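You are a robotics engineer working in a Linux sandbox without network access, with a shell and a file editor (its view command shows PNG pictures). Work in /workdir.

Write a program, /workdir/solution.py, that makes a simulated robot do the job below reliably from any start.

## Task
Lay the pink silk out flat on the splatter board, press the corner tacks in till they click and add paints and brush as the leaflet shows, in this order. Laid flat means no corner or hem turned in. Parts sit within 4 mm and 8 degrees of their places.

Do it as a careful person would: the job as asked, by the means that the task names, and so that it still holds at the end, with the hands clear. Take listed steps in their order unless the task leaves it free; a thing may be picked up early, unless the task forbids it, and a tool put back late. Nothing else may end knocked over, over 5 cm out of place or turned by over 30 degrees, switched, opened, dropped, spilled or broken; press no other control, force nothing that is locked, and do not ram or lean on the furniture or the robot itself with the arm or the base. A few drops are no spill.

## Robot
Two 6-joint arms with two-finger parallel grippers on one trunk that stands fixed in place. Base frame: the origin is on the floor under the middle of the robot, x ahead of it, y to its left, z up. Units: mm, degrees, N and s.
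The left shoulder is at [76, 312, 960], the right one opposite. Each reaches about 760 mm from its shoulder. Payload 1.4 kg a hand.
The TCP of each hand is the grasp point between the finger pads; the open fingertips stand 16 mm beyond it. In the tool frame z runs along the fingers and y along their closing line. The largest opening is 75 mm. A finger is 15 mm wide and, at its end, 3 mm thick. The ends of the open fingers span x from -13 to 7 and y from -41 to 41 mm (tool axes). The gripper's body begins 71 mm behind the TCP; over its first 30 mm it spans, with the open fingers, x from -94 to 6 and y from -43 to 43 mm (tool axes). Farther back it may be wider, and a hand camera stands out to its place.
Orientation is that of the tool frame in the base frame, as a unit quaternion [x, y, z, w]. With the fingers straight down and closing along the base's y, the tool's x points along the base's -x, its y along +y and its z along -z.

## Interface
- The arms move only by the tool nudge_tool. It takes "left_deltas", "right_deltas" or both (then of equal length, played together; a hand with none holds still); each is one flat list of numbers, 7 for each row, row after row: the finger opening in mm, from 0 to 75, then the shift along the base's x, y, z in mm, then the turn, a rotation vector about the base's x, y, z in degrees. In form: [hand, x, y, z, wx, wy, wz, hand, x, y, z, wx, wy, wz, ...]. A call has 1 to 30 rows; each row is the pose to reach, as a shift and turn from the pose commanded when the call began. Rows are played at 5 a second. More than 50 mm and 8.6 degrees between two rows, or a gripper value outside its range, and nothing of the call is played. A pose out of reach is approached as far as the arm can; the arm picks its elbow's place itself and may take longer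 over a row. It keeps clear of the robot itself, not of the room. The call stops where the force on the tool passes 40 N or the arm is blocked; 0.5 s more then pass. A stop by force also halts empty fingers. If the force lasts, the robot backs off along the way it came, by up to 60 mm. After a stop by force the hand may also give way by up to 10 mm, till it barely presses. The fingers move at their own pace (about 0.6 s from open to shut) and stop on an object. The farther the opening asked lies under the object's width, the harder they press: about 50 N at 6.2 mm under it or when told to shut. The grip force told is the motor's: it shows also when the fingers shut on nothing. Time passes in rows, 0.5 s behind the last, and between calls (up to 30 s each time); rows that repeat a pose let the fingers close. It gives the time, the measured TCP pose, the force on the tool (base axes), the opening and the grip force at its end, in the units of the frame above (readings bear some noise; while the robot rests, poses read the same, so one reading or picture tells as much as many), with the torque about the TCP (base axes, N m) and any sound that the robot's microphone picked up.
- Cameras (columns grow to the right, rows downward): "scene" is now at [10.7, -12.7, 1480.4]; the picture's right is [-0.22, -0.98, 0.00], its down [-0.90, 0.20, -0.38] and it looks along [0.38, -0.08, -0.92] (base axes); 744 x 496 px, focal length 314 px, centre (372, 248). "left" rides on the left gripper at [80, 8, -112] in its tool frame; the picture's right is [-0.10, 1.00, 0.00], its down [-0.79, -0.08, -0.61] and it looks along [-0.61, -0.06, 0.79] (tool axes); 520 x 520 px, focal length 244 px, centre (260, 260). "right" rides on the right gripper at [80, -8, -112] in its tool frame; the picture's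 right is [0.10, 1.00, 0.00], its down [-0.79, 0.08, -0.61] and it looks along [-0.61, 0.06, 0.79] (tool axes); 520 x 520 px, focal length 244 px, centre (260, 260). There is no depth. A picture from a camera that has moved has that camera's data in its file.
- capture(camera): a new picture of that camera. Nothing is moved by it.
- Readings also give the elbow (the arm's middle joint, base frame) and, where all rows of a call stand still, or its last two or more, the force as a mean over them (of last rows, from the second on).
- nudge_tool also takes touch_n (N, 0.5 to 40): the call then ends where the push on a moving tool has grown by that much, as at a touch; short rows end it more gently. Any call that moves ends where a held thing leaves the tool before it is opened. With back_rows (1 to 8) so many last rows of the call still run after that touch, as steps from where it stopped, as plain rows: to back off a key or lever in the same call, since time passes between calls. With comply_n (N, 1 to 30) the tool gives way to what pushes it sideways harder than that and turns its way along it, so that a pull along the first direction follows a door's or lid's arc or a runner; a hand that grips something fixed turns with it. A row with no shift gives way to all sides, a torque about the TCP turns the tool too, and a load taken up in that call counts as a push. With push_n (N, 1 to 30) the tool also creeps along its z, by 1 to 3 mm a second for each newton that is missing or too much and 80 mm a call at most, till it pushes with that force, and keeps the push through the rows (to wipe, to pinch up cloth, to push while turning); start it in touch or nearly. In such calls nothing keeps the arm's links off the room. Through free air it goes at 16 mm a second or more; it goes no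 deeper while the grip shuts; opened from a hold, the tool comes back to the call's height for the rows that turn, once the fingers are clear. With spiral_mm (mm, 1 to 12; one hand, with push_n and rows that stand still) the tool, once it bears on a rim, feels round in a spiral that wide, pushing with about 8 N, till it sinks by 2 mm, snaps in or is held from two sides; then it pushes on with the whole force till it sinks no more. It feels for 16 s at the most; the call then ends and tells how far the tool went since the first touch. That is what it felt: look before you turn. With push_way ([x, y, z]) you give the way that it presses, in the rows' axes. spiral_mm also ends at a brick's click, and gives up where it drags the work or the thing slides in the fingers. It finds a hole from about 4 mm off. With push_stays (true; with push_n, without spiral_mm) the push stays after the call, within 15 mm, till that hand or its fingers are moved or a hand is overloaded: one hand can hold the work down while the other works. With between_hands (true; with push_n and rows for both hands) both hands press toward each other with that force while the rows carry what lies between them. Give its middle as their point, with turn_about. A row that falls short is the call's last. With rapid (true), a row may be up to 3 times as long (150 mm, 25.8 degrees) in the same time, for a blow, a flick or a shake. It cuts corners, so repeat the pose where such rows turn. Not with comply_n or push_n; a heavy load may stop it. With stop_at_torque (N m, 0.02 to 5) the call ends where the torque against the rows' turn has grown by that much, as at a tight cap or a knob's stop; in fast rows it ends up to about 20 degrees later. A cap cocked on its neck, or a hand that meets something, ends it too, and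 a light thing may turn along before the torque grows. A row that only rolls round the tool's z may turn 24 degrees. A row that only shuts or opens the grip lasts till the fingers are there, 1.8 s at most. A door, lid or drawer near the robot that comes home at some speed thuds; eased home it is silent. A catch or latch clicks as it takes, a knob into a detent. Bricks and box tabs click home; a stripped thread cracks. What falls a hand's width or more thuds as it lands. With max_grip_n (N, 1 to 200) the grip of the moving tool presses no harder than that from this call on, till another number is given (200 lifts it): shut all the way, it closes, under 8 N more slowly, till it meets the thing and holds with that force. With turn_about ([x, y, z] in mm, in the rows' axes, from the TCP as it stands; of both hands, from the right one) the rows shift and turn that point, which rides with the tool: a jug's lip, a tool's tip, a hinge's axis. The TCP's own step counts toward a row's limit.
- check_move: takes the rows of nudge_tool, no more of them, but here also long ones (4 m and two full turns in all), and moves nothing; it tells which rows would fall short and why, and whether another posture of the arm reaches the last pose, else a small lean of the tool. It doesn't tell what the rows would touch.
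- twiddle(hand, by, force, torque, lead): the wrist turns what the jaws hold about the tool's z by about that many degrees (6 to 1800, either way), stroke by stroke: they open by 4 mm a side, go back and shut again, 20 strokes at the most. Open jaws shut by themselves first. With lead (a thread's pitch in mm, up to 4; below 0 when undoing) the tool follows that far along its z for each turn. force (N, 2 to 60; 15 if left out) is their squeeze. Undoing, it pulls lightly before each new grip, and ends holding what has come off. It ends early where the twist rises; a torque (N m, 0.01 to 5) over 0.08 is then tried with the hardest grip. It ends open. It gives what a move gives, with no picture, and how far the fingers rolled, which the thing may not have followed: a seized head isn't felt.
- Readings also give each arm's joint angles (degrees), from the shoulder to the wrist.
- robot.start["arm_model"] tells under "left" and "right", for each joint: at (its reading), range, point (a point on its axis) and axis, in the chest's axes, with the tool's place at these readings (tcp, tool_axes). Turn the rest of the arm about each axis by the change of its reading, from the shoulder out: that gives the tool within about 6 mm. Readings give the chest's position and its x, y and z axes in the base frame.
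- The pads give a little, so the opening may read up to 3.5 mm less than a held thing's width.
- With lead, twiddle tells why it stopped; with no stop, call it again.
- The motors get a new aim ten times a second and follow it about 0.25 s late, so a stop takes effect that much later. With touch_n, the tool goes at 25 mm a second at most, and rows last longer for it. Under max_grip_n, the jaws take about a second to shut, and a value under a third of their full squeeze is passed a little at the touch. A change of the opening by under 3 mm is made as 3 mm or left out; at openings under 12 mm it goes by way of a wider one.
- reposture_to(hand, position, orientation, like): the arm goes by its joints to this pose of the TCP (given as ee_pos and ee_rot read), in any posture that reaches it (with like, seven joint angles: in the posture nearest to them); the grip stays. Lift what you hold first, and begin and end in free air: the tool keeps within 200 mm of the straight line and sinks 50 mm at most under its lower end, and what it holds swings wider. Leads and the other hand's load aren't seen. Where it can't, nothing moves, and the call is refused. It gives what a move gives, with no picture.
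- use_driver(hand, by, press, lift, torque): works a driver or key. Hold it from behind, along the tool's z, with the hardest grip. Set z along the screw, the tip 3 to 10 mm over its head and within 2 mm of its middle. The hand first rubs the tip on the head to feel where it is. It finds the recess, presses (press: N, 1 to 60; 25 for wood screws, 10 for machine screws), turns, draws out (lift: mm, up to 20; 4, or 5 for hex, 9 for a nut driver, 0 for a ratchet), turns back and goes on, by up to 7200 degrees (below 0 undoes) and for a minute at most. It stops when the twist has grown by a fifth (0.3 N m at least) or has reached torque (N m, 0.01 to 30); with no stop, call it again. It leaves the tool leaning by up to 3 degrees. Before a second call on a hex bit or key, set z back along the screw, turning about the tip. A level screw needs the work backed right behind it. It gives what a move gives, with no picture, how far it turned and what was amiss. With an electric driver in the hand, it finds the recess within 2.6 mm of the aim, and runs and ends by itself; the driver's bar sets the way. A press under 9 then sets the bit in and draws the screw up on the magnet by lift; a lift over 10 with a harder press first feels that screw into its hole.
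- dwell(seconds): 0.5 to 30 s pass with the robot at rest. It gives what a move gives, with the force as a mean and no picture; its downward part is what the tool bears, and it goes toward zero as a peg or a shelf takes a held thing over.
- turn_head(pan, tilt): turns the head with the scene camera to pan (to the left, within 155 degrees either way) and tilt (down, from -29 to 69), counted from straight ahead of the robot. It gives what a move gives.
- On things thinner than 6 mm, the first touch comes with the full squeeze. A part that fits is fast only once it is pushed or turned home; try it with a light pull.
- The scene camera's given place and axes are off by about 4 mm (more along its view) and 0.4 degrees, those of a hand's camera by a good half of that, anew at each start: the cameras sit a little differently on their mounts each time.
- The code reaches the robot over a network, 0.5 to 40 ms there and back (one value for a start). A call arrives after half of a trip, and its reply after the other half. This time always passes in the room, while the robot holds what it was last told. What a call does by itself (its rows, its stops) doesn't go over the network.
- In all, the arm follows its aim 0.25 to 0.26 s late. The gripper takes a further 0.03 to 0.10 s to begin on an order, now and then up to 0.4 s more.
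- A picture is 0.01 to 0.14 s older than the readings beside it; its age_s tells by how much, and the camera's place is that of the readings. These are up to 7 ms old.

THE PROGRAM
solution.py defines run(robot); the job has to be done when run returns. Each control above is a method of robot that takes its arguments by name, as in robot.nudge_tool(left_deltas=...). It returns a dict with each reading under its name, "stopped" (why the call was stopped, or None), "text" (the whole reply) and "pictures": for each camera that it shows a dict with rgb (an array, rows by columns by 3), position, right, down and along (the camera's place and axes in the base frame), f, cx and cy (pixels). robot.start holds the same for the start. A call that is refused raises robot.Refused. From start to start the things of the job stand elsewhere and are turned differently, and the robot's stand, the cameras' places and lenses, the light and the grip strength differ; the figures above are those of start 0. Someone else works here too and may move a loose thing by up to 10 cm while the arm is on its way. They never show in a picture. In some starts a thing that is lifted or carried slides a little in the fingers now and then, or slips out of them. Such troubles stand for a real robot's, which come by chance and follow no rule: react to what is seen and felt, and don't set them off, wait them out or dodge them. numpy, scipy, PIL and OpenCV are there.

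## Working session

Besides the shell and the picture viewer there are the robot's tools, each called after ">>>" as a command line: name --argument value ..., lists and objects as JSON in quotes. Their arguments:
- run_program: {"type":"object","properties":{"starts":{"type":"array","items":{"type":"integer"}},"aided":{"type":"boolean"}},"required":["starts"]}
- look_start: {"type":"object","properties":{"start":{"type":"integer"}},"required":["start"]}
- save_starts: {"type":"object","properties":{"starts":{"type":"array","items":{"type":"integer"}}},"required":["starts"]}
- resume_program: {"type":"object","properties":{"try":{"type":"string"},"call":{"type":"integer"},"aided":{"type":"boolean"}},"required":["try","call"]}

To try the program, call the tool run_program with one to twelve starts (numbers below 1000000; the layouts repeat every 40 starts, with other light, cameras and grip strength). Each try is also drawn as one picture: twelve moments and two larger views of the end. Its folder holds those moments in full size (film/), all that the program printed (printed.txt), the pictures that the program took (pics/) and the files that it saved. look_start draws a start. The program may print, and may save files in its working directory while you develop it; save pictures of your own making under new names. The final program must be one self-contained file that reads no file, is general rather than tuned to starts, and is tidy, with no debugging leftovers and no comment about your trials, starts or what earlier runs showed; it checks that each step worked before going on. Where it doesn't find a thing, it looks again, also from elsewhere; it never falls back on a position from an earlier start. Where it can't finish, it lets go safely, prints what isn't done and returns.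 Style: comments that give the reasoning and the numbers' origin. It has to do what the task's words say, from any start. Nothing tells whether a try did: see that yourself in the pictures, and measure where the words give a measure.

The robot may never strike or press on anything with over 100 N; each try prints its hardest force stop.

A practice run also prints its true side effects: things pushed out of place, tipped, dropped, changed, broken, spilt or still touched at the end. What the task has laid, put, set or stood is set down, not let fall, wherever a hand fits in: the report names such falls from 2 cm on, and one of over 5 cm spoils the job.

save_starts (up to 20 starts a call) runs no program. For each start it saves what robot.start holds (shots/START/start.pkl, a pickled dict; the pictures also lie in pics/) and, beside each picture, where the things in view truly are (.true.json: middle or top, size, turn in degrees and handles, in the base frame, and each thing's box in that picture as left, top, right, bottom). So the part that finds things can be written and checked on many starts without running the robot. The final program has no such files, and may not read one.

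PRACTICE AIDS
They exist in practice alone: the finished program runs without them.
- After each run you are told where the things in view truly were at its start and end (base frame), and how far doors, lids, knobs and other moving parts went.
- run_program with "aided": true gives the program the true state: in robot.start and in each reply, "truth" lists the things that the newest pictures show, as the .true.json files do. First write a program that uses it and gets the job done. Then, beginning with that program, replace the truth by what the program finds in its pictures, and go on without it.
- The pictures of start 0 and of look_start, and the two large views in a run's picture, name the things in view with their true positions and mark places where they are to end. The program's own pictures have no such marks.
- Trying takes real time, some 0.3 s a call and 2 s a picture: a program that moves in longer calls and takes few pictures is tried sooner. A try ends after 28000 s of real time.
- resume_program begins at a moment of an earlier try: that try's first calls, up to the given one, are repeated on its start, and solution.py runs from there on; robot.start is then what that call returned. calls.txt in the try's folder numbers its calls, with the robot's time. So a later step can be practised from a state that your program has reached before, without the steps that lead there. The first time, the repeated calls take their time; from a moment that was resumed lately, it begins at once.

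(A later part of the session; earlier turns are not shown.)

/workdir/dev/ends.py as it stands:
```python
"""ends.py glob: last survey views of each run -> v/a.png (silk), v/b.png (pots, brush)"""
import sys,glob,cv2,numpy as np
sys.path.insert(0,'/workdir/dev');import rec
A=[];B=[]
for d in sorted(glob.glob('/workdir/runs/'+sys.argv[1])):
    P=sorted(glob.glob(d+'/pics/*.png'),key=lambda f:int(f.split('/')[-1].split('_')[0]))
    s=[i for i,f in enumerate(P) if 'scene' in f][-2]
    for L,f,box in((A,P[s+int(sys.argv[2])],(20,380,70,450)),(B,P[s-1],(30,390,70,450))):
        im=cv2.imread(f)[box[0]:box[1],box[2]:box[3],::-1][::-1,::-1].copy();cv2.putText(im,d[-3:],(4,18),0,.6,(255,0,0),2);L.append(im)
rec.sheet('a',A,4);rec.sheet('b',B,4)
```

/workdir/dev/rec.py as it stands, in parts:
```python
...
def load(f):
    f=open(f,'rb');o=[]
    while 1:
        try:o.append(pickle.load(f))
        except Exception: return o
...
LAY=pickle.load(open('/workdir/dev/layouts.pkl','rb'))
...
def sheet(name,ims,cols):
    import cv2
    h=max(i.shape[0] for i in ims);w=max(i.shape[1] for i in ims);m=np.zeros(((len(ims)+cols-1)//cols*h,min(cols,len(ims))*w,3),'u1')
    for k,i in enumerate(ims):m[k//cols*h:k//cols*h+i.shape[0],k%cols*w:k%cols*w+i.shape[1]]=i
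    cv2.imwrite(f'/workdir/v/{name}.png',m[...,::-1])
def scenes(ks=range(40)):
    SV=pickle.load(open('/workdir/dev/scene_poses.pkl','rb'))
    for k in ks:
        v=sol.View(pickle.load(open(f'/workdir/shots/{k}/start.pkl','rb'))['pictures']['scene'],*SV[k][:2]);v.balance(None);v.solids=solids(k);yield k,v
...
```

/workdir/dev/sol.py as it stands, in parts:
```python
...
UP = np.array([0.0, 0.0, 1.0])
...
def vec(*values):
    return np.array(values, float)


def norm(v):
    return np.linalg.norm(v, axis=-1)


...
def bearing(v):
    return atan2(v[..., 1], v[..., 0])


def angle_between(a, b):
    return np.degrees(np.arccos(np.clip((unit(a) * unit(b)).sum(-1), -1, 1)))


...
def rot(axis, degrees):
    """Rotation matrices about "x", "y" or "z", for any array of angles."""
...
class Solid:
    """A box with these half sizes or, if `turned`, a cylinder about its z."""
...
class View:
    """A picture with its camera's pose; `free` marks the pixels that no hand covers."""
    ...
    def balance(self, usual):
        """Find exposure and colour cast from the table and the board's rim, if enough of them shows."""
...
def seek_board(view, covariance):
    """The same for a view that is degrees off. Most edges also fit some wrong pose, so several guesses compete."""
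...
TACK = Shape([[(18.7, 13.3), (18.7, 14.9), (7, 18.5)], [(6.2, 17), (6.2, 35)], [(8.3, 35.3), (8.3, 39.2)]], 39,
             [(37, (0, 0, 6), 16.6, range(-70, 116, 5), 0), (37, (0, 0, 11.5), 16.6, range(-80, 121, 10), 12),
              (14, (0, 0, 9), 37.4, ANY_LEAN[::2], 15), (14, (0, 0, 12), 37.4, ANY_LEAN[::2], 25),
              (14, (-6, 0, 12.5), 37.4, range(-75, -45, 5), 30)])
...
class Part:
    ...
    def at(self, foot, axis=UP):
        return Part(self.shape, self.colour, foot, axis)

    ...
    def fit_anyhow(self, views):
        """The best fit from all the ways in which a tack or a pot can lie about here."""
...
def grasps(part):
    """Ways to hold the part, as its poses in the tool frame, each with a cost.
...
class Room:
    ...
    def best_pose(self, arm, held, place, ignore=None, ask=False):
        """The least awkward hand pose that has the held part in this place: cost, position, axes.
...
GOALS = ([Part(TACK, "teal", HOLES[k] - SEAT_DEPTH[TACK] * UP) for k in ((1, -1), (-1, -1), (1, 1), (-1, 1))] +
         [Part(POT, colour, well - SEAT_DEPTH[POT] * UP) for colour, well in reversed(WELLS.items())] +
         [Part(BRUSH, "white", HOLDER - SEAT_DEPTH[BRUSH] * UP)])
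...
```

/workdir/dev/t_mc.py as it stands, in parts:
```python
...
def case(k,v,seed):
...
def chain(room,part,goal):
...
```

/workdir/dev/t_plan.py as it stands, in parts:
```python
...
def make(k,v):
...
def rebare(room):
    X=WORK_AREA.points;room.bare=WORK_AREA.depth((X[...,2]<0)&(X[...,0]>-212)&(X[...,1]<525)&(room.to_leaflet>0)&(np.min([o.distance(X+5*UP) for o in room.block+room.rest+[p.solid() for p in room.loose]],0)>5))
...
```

View /workdir/v/a.png

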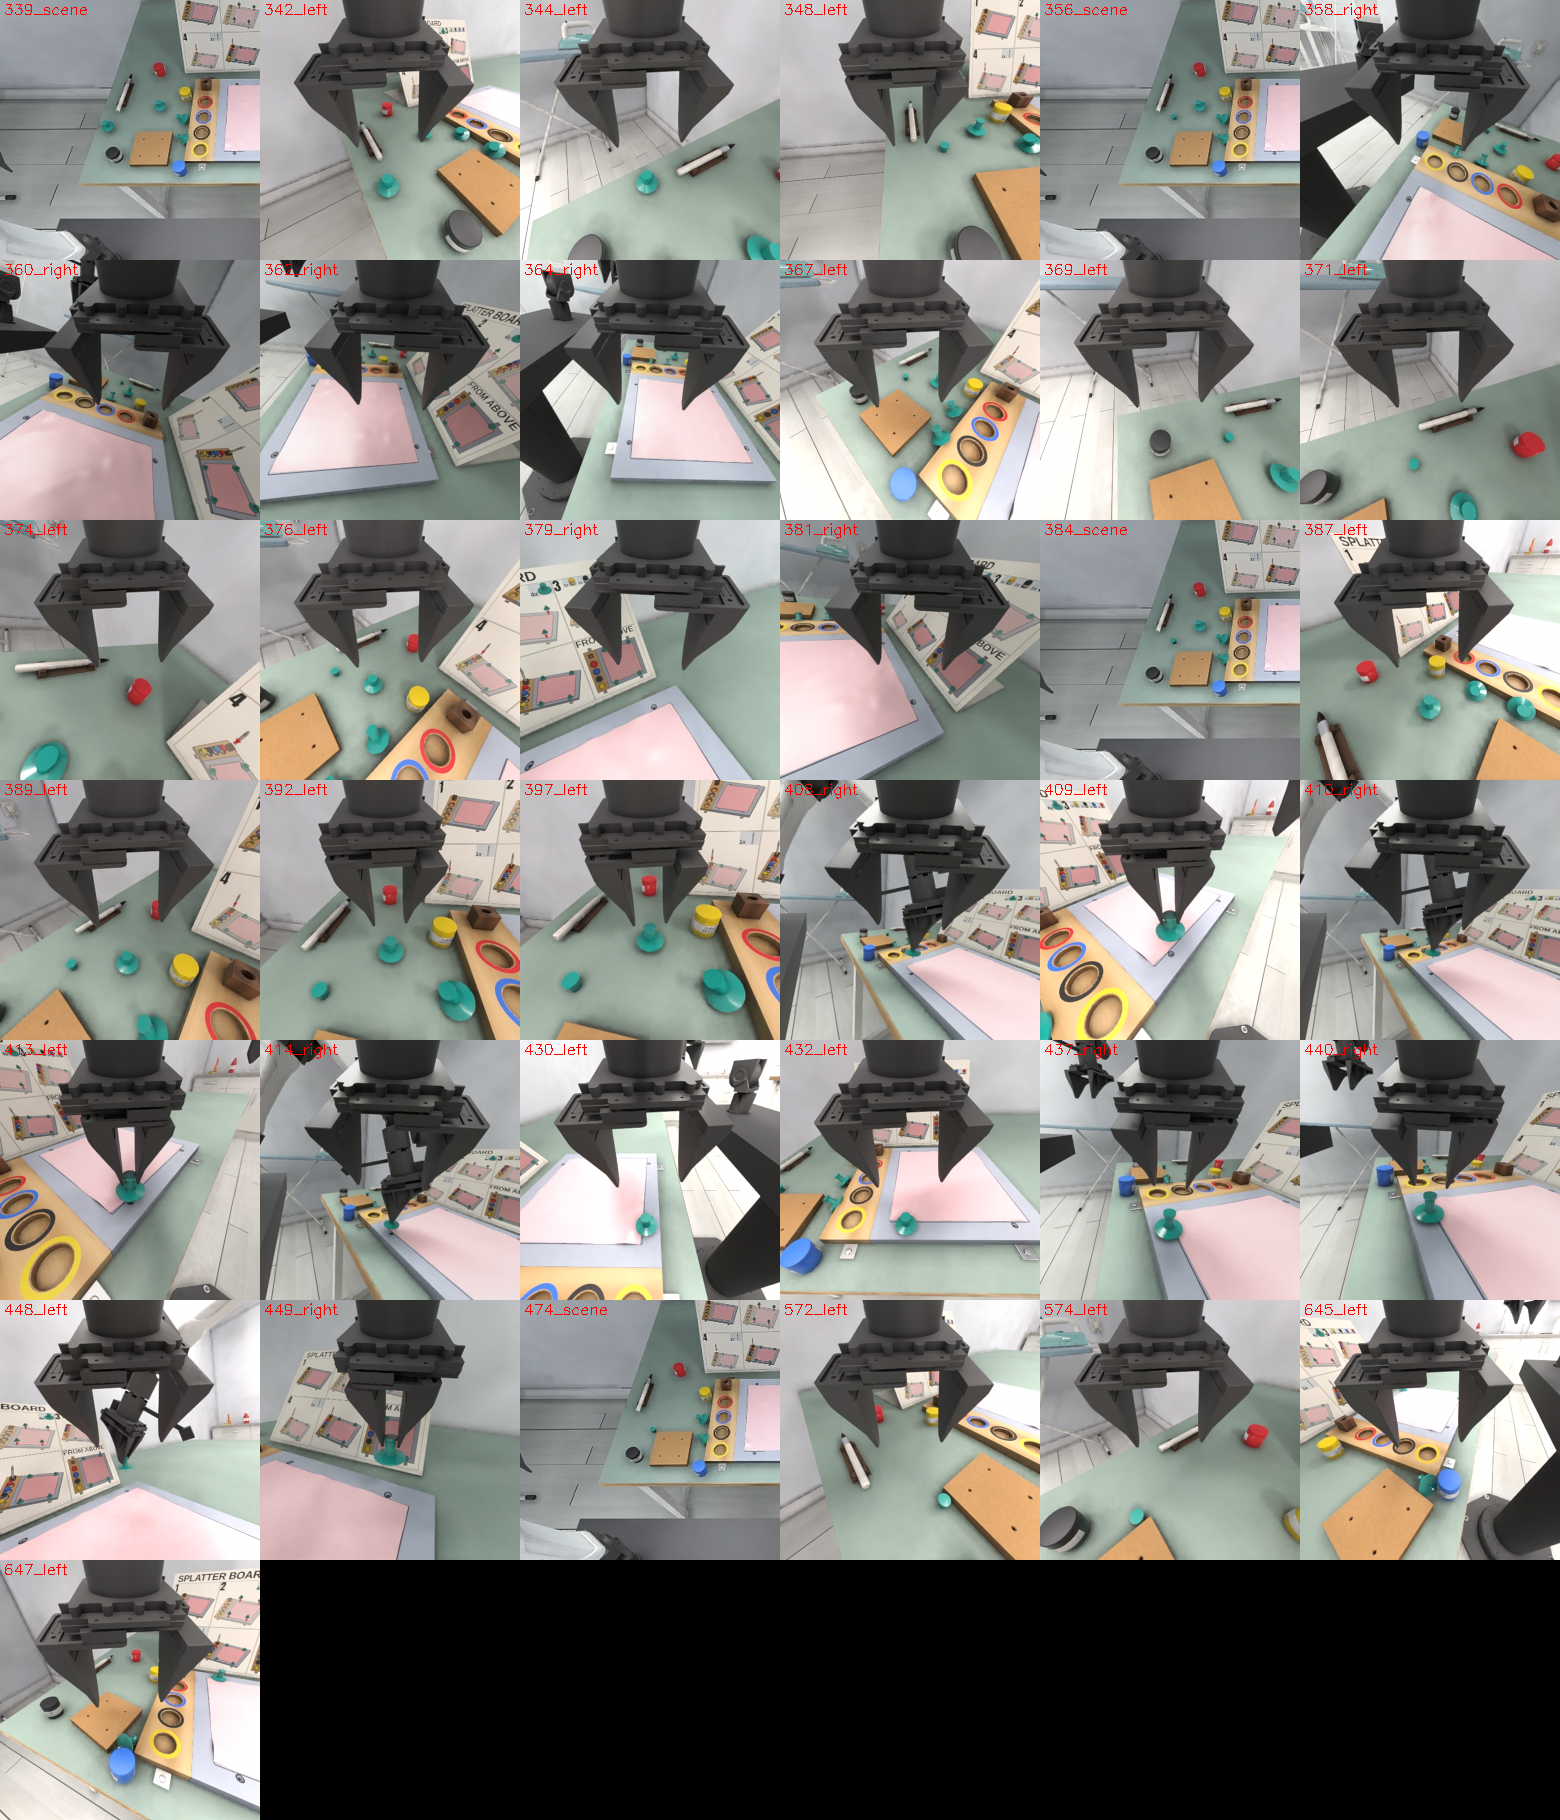

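```bash
cd /workdir/dev
cat > t_hem.py <<'E'
"""how often a displaced part has no grasp, and whether taking a neighbour away helps"""
from t_mc import *
def take(room,part):
    return min(cost/2+room.best_pose(arm,held,part,part)[0] for arm in room.arms for held,cost in grasps(part))
for k,v in rec.scenes(range(int(sys.argv[1]),40,2)):
    for seed in range(10,15):
        x=case(k,v,seed)
        if not x:continue
        room,part,goal=x
        # at the time of a tack, all pots are still about
        c=take(room,part);s=''
        if c>40:
            for o in sorted(room.loose,key=lambda o:norm(o.centre-part.centre))[1:4]:
                room.loose.remove(o);c2=take(room,part);room.loose.append(o)
                s+=f' | {o.name} {norm(o.centre-part.centre):.0f}: {c2:.0f} (own {take(room,o):.0f})'
        print(k,seed,part.name,(part.centre+rec.LAY[k][0]).round(),f'{angle_between(part.axis,UP):.0f}',f'take {c:.0f}',s,flush=True)
E
timeout 570 python3 t_hem.py 0 > /tmp/o/hem0.txt 2>&1 & timeout 570 python3 t_hem.py 1 > /tmp/o/hem1.txt 2>&1; wait; cat /tmp/o/hem?.txt | wc -l; grep -h '|' /tmp/o/hem?.txt; tail -2 /tmp/o/hem0.txt
```

```text
200
20 11 tack [373. 220. 755.] 113 take inf  | blue pot 53: inf (own 3) | black pot 186: inf (own 2) | yellow pot 214: inf (own 3)
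26 10 tack [177. 218. 756.] 35 take inf  | red pot 221: inf (own 4) | yellow pot 247: inf (own 2) | black pot 255: inf (own 2)
34 14 tack [366. 279. 755.] 113 take 198  | black pot 53: 23 (own 2) | red pot 119: 198 (own 1) | brush 141: 198 (own 7)
7 11 tack [689. 150. 755.] 113 take inf  | yellow pot 100: inf (own 4) | red pot 178: inf (own 1) | blue pot 201: inf (own 1)
33 11 tack [223. 190. 755.] 113 take 114  | blue pot 207: 114 (own 2) | red pot 237: 114 (own 2) | black pot 254: 114 (own 1)
33 12 red pot [412. 254. 758.] 90 take 83  | blue pot 54: 3 (own 2) | yellow pot 125: 83 (own 2) | brush 144: 83 (own 7)
37 10 tack [530. 284. 755.] 113 take 171  | blue pot 75: 171 (own 2) | yellow pot 101: 171 (own 1) | black pot 130: 171 (own 2)
38 13 brush [538. 268. 746.] 90 take 15 
38 14 tack [491. 167. 755.] 113 take 13 
```

```bash
cd /workdir/dev; cmp ../solution.py solution_067.py && echo same; python3 ends.py '067_start6[67][0-9]' 1; python3 - <<'E'
import glob
for d in sorted(glob.glob('/workdir/runs/067_start*')):
    P=sorted(glob.glob(d+'/pics/*.png'),key=lambda f:int(f.split('/')[-1].split('_')[0]))
    s=''.join({'s':'S','l':'l','r':'r'}[f.split('_')[-1][0]] for f in P)
    print(d[-3:],'surveys after the first:',s.count('Srrrrlllll'),s[s.find('Slllll',20):])
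E
```

```text
same
660 surveys after the first: 9 SlllllSlllSrrrrlllllrrSllllrlrlrllrrlrlrlrlSllllrlrlrlrSllllrlrlrlrSllSrrrrlllllllSllSrrrrlllllllSllSrrrrlllllllSllSrrrrlllllllSllSrrrrlllllllSllSrrrrlllllllSllSrrrrlllllllSllSrrrrlllllllSll
661 surveys after the first: 2 SlllllSllrrlrlrlrlSllllrlrlrlrSllllrlrlrlrSllrrlSrrrrlllllllSllrrllrlrlrlSllllrlrlrlrllllrlrlrlrllllrlrlrlrllllrlrlrlrllllrlrlrlrSrrrrlllllS
662 surveys after the first: 1 SlllllSllllrlrlrlrSllllrlrlrlrSllrrlrlrlrrrrlrlrlrlSllrrlrlrlrrllrlrlrlrSllllrlrlrlrllllrlrlrlrllllrlrlrlrllllrlrlrlrllllrlrlrllllrlrlrlrSrrrrlllllS
663 surveys after the first: 1 SlllllSllllrlrlrllrrlrlrlrlSllllrlrlrlrSllllrlrlrlrSllllrlrlrlrSllllrlrlrlrllllrlrlrlrllllrlrlrlrllllrlrlrlrllllrlrlrllllrlrlrlrSrrrrlllllS
664 surveys after the first: 1 SlllllSllrrlrlrlrlSllllrlrlrlrSllrrlrlrlrlSllllrlrlrlrSllllrlrlrlrllllrlrlrlrllllrlrlrlrllllrlrlrlrllllrlrlrlrSrrrrlllllS
665 surveys after the first: 1 SlllllSllllrlrlrlrSllllrlrlrlrSllllrlrlrlrSllllrlrlrlrSllllrlrlrlrllllrlrlrlrllllrlrlrlrllllrlrlrlrllllrlrlrlrSrrrrlllllS
666 surveys after the first: 1 SlllllSllllrlrlrlrSllllrlrlrlrSllllrlrlrlrlrSllllrlrlrlrSllllrlrlrlrllllrlrlrlrllllrlrlrlrllllrlrlrlrllllrlrlrlrSrrrrlllllS
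667 surveys after the first: 1 SlllllSllllrrrrllrrlrlrlrlSllllrrrrllllrlrlrlrSllllrrrrllllrlrlrlrSllllrrrrllllrlrlrlrSllllrrrrllllrlrlrlrllllrlrlrlrllllrlrlrlrllllrlrlrlrllllrlrlrlrSrrrrlllllSllllrrrr
668 surveys after the first: 1 SlllllSllllrrrrllllrlrlrlrSllllrrrrllllrlrlrlrSllllrrrrllllrlrlrlrSllllrrrrllllrlrlrlrSllllrrrrllllrlrlrlrllllrlrlrlrllllrlrlrlrllllrlrlrlrllllrlrlrlrSrrrrlllllSllllrrrr
669 surveys after the first: 1 SlllllSllrrlrlrlrlSllrrlrlrlrlSllrrlrlrlrlSllllrlrlrlrSllllrlrlrlrllllrlrlrlrllllrlrlrlrllllrlrlrlrllllrlrlrlrSrrrrlllllS
670 surveys after the first: 2 SlllllSllrrlrlrlrlSlllSrrrrlllllrrSllrrlrlrlrlSllrrlrlrlrlSllllrlrlrllrrlrlrlrlSllllrlrlrlrllllrlrlrlrllllrlrlrlrllllrlrlrlrllllrlrlrllllrlrlrlrSrrrrlllllS
671 surveys after the first: 2 SlllllSllllrrrrllrrlrlrlrlSllllrrrrllllrlrlrlrSllllrrrrllllrlrlrlrSllllrrrrllllrlrlrlrSllllrrrrllllrlrlrlrllllrlrlrlrlrlrlrlrllllrlrlrlrllllSrrrrlllllllSllllrrrrllllrlrlrlrllllrlrlrlrSrrrrlllllSllllrrrr
```

View /workdir/v/a.png

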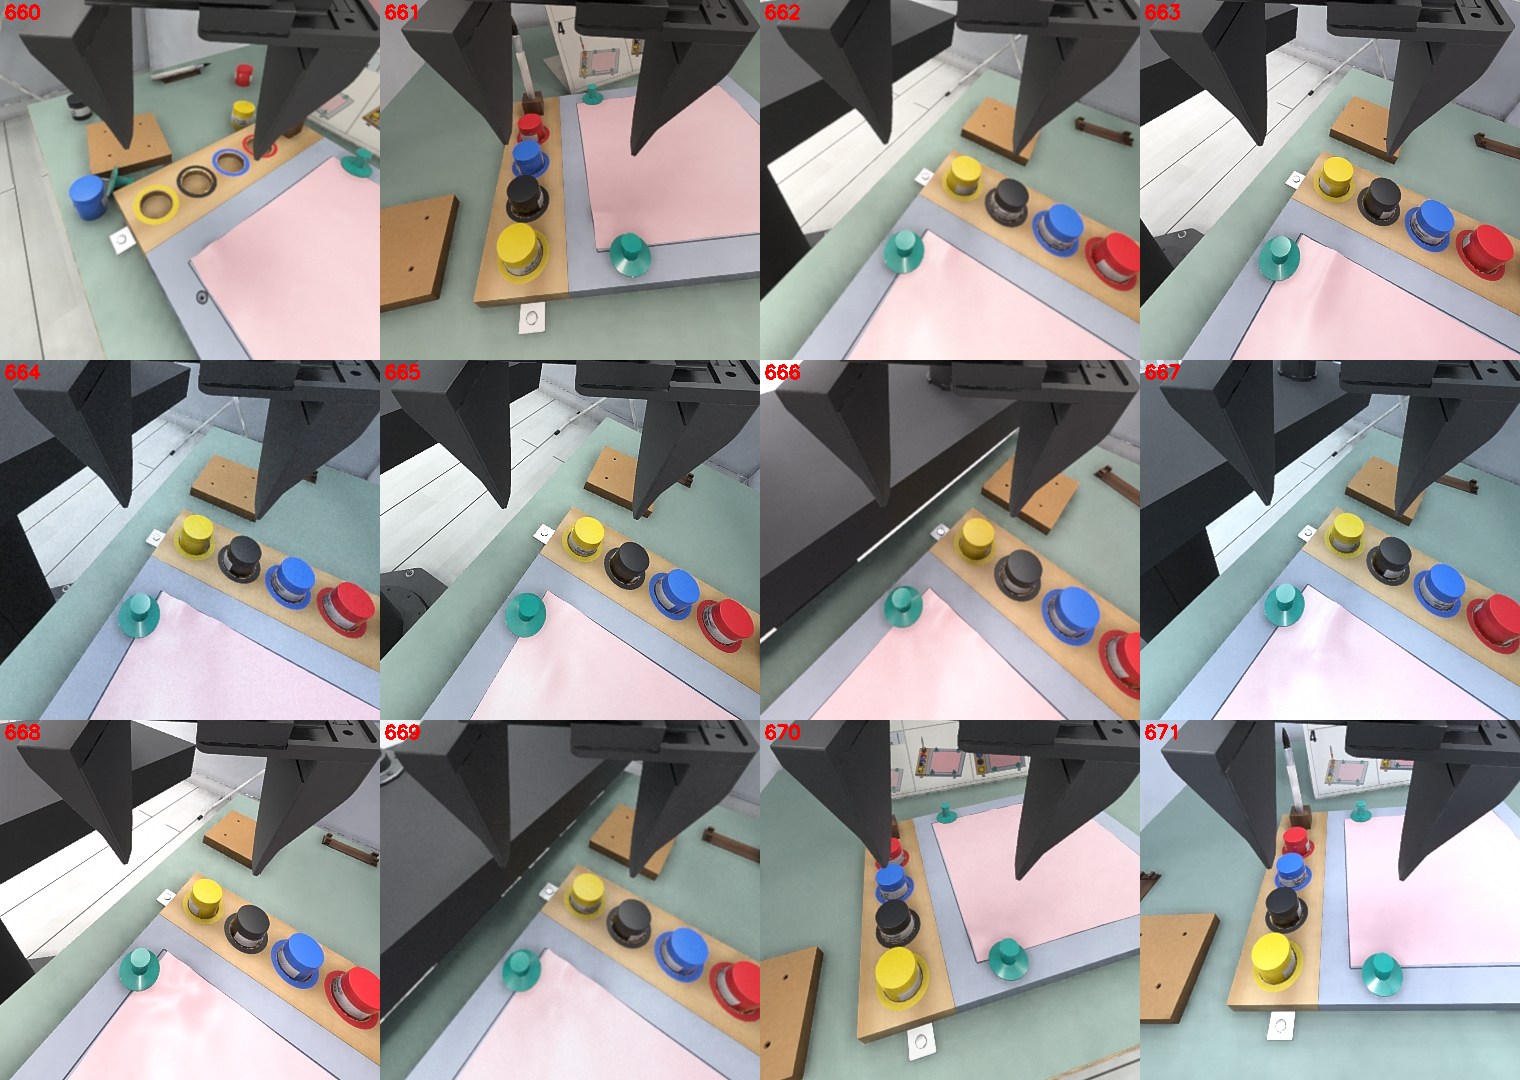

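View /workdir/v/b.png

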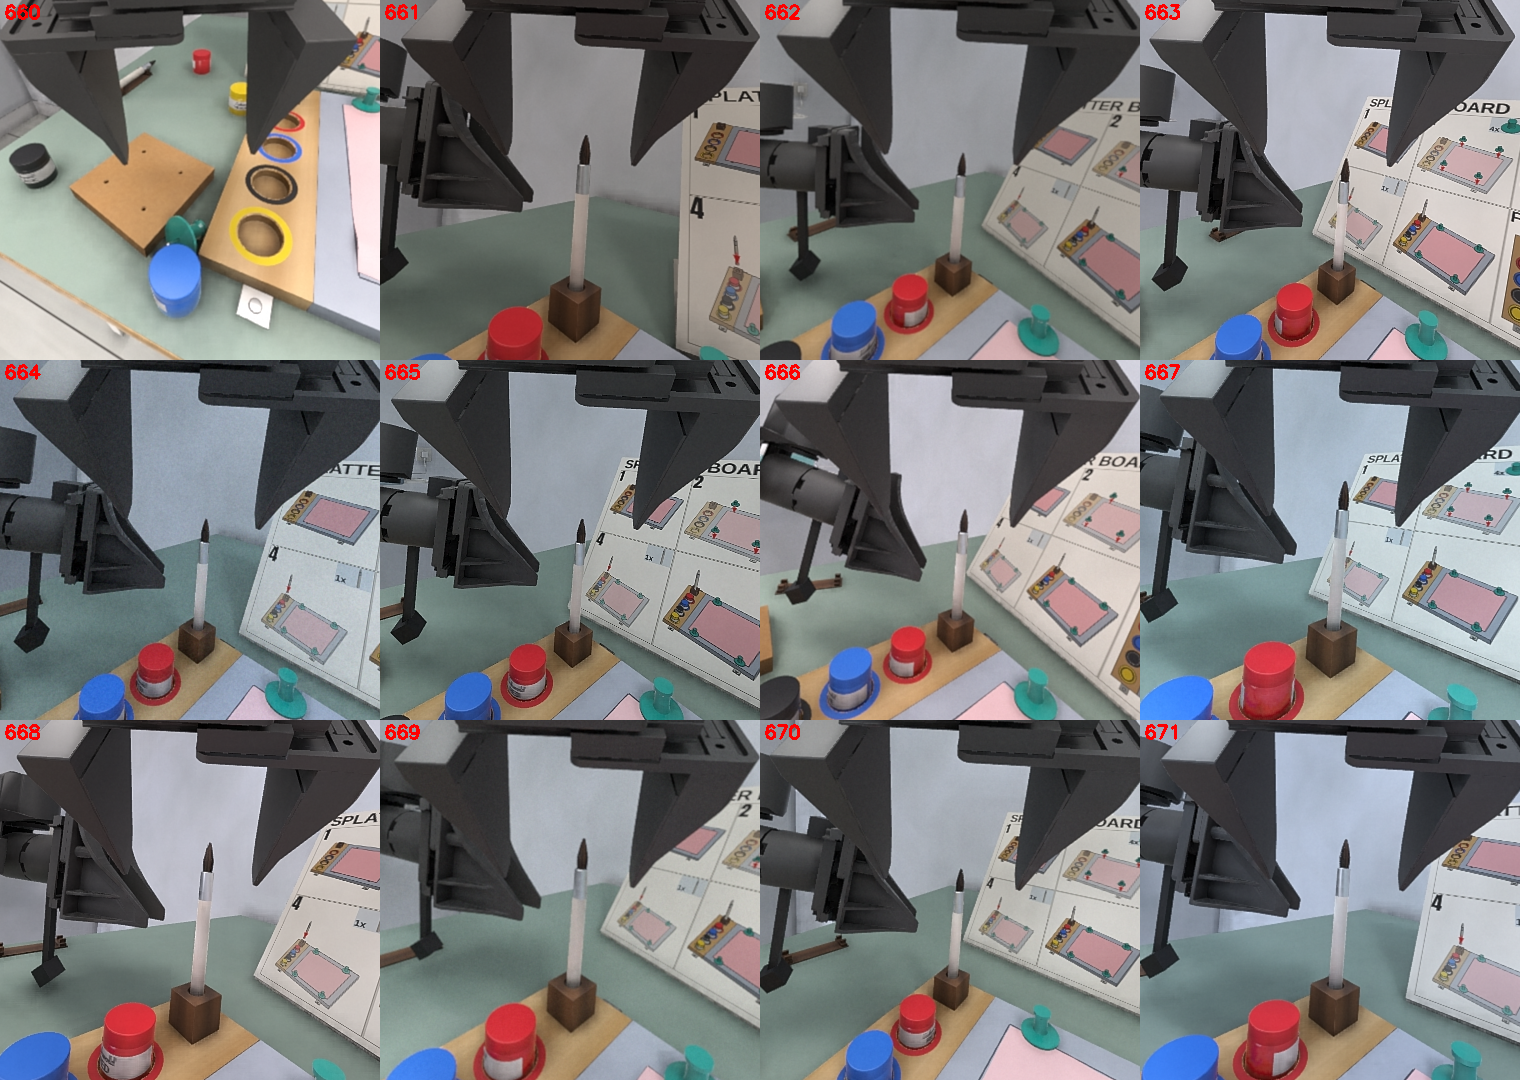

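```bash
cd /workdir/dev; python3 - <<'E'
import glob,cv2,numpy as np,rec
A=[]
for d in sorted(glob.glob('/workdir/runs/067_start*'))[1:]:
    P=sorted(glob.glob(d+'/pics/*scene.png'),key=lambda f:int(f.split('/')[-1].split('_')[0]))
    im=cv2.imread(P[-1])[...,::-1].astype(int)
    m=((im[...,0]-im[...,1]>18)&(im[...,0]>170)&(im[...,2]>140)).astype(np.uint8)
    n,l,st,c=cv2.connectedComponentsWithStats(m);k=1+st[1:,4].argmax();x,y=c[k].astype(int)
    cr=cv2.resize(im[y-70:y+70,x-85:x+75].astype(np.uint8),None,fx=2.5,fy=2.5,interpolation=cv2.INTER_CUBIC);cv2.putText(cr,d[-3:],(4,18),0,.6,(255,0,0),2);A.append(cr)
rec.sheet('b',A,4)
B=[]
def pics(k):return sorted(glob.glob(f'/workdir/runs/067_start{k}/pics/*.png'),key=lambda f:int(f.split('/')[-1].split('_')[0]))
for k in (661,670,671):
    P=pics(k);s=''.join({'s':'S','l':'l','r':'r'}[f.split('_')[-1][0]] for f in P);i=s.find('Srrrrlllll')
    j=s.find('S',i+1);j=j+(9 if k==671 else 1)
    for f in P[i-4:i]+P[j:j+2]:
        im=cv2.imread(f)[::-1,::-1,::-1];im=cv2.resize(im,(280,280),interpolation=cv2.INTER_AREA);cv2.putText(im,f'{k} '+f.split('/')[-1][:-4],(3,14),0,.5,(255,0,0),1);B.append(im)
rec.sheet('a',B,6)
E
```

```text
(no output)
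```

View /workdir/v/b.png

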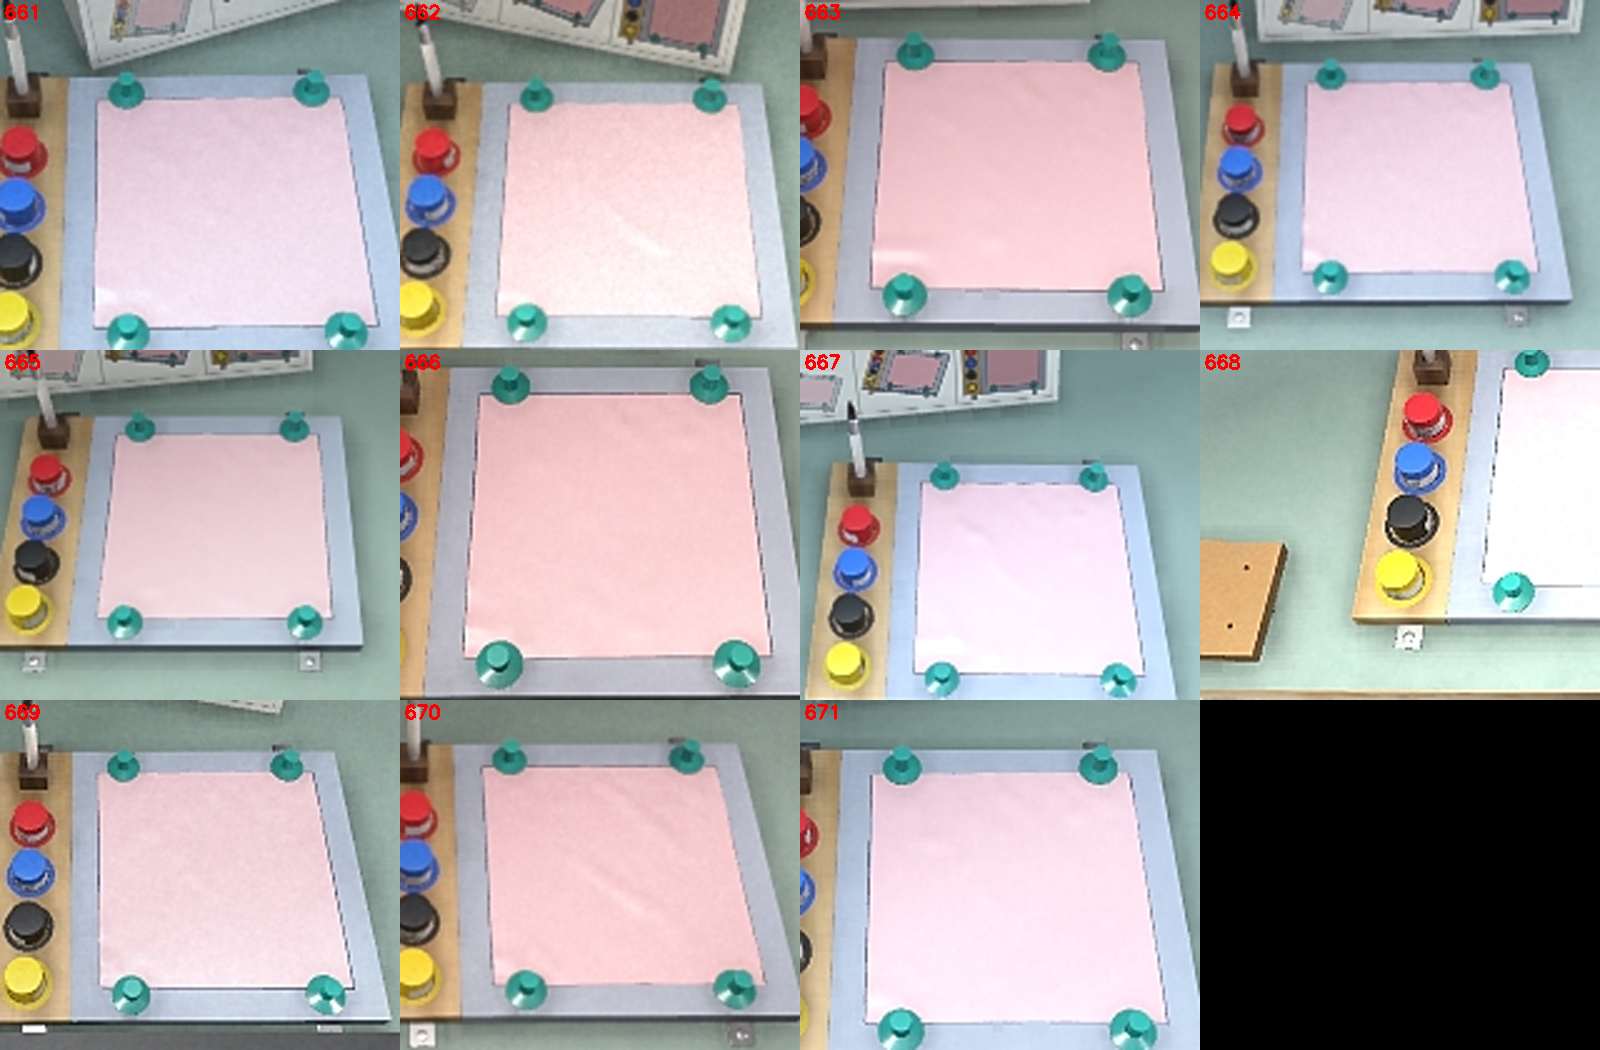

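View /workdir/v/a.png

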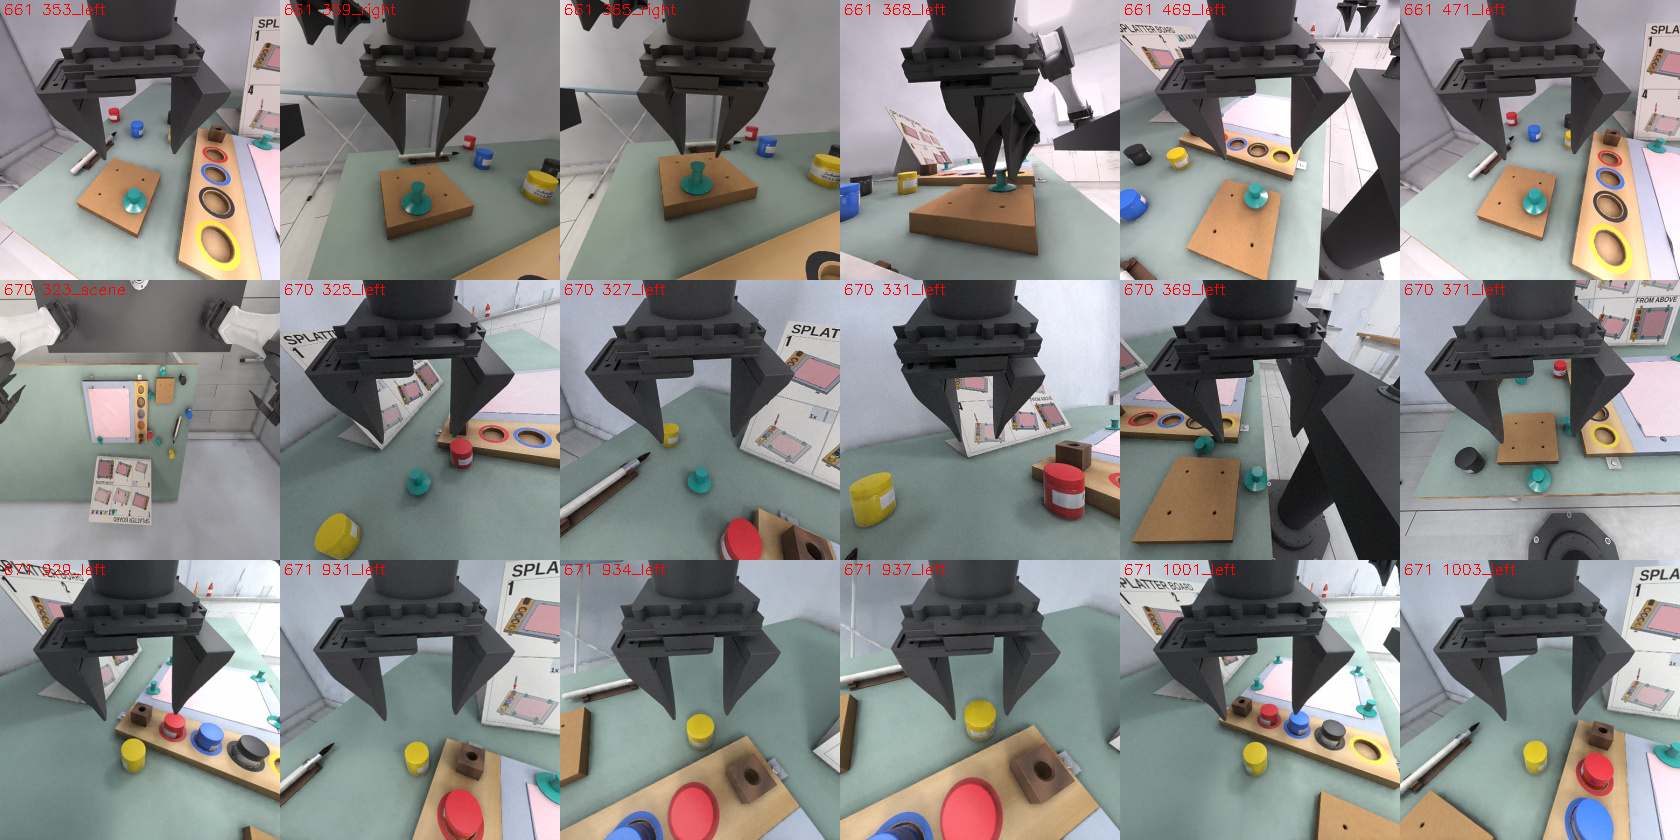

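```bash
cd /workdir/dev; python3 - <<'E'
import glob,cv2,numpy as np,rec,json
def pics(k):return sorted(glob.glob(f'/workdir/runs/067_start{k}/pics/*.png'),key=lambda f:int(f.split('/')[-1].split('_')[0]))
B=[]
P=pics(668);Q=pics(671)
s=''.join({'s':'S','l':'l','r':'r'}[f.split('_')[-1][0]] for f in Q);i=s.find('rlrlrlrlrlrlrlr')
for k,f in [(668,f) for f in (P[-8],P[-7],P[-4],P[-3])]+[(671,f) for f in Q[i+2:i+15:4]]:
    im=cv2.imread(f)[::-1,::-1,::-1][90:480,65:455].copy();cv2.putText(im,f'{k} '+f.split('/')[-1][:-4],(3,14),0,.5,(255,0,0),1);B.append(im)
rec.sheet('a',B,4)
# captures round the yellow pot's first pick in 671
L=[l.split() for l in open('/workdir/runs/067_start671/calls.txt')]
caps=[n for n,l in enumerate(L) if l[-1]=='capture'];R=Q[3:]
print(len(caps),len(R))
k=[j for j,f in enumerate(R) if '/937_left' in f][0]
for j in range(k-2,k+3):print(R[j].split('/')[-1],L[caps[j]]) if j<len(caps) else 0
a=caps[k-2];print(' '.join(f'{l[0]}:{l[1]}:{l[-1][:5]}' for l in L[a:a+34]))
E
cat ../runs/067_start671/printed.txt
```

```text
268 268
931_left.png ['881', '1315.6', 's', 'capture']
934_left.png ['884', '1320.1', 's', 'capture']
937_left.png ['887', '1322.0', 's', 'capture']
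955_scene.png ['905', '1343.1', 's', 'capture']
957_right.png ['907', '1349.7', 's', 'capture']
881:1315.6:captu 882:1317.5:check 883:1320.0:nudge 884:1320.1:captu 885:1321.3:nudge 886:1322.0:nudge 887:1322.0:captu 888:1323.3:nudge 889:1324.0:nudge 890:1324.7:nudge 891:1325.4:nudge 892:1326.1:nudge 893:1327.6:nudge 894:1328.7:nudge 895:1329.8:nudge 896:1329.8:check 897:1331.3:nudge 898:1334.8:nudge 899:1335.7:nudge 900:1336.6:nudge 901:1337.6:nudge 902:1338.7:nudge 903:1339.6:nudge 904:1343.1:nudge 905:1343.1:captu 906:1349.7:nudge 907:1349.7:captu 908:1351.8:nudge 909:1351.8:captu 910:1354.2:nudge 911:1354.2:captu 912:1356.3:nudge 913:1356.3:captu 914:1361.8:nudge
The splatter board is set up.
```

View /workdir/v/a.png

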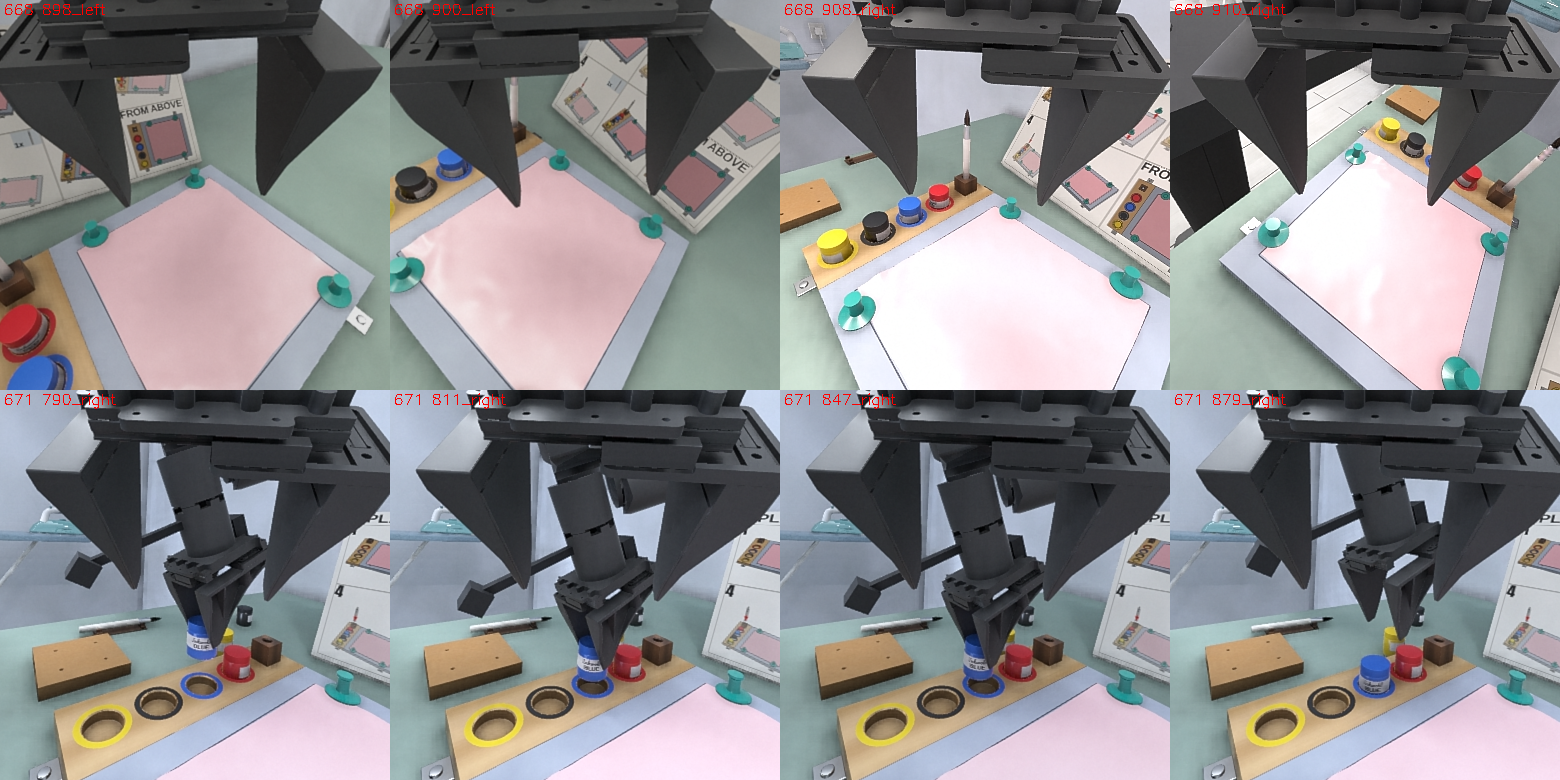

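```bash
cd /workdir; cmp solution.py dev/solution_067.py && echo "identical to tested file"; ls runs/067_start671/solution.py && cmp solution.py runs/067_start671/solution.py && echo "identical to run copy"; grep -n '^import\|^from' solution.py; echo "--- file access / debug / truth:"; grep -n 'open(\|pickle\|np\.load\|imread\|imwrite\|truth\|log(\|sys\.path' solution.py; echo "--- prints:"; grep -n 'print(' solution.py; echo "--- trial words:"; grep -n -i 'trial\|practice\|layout\|earlier run\|start [0-9]\|TODO\|debug' solution.py; python3 - <<'E'
import ast,re,collections
s=open('solution.py').read();t=ast.parse(s);c=collections.Counter(re.findall(r'\w+',s))
names={n.name for n in ast.walk(t) if isinstance(n,(ast.FunctionDef,ast.ClassDef))}|{n.id for x in t.body if isinstance(x,ast.Assign) for n in ast.walk(x) if isinstance(n,ast.Name) and isinstance(n.ctx,ast.Store)}
print('unused:',[n for n in names if c[n]<2])
E
```

```text
identical to tested file
runs/067_start671/solution.py
identical to run copy
6:from contextlib import suppress
7:from copy import copy
9:import cv2
10:import numpy as np
11:from scipy.spatial.distance import cdist
12:from scipy.spatial.transform import Rotation
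--- file access / debug / truth:
--- prints:
2248:        print("The splatter board is set up.")
2251:        print(f"Stopped, as {trouble}. Not done: {', '.join(undone) or 'the last check'}.")
--- trial words:
unused: ['wrap']
```

```bash
cd /workdir/dev; grep -n 'wrap' src/*.py rec.py; cat > t_660.py <<'E'
from t_mc import *
import json
for k,v in rec.scenes([20]):
    room=make(k,v);B=rec.LAY[k][0]
room.block=[Solid(vec(398,284,749)-B,(55,55,9),rot('z',-103))]
room.placed=GOALS[:3];room.loose=[p for p in room.loose if p.shape is not TACK]
blue=[p for p in room.loose if p.colour=='blue'][0];print(blue.centre+B)
views=[]
for n in (645,647,677,679,708,710):
    f=f'/workdir/runs/067_start660/pics/{n}_left';j=json.load(open(f+'.json'));j={a:np.array(b) if isinstance(b,list) else b for a,b in j.items()};j['rgb']=cv2.imread(f+'.png')[...,::-1].copy()
    w=View(j);w.p=w.p-B
    if seek_board(w,np.diag([20,20,20,4,4,4.])**2) is not None:w.balance(None);w.solids=room.fixtures+room.block;views.append(w)
part=Part(TACK,'teal',vec(356,217,740)-B).at(vec(356,217,756-19.5)-B).fit_anyhow(views)
print(len(views),(part.centre+B).round(),angle_between(part.axis,UP).round(),bearing(part.axis).round(),part.quality)
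def take(room,part):
    return min(cost/2+room.best_pose(arm,held,part,part)[0] for arm in room.arms for held,cost in grasps(part))
room.loose.append(part);print('with pot',take(room,part));room.loose.remove(blue);print('without',take(room,part));rebare(room);print(chain(room,part,GOALS[3]))
E
timeout 400 python3 t_660.py
```

```text
src/10_geometry.py:114:def wrap(degrees):
rec.py:1:"""Recorder for practice runs: wraps the robot, logs to out.txt, pickles views."""
[321. 208. 760.]
6 [356. 217. 756.] 115.0 -28.0 0.7028423772609819
with pot inf
without 22.63653475513615
ok   r-95D(34) l0(3)
```

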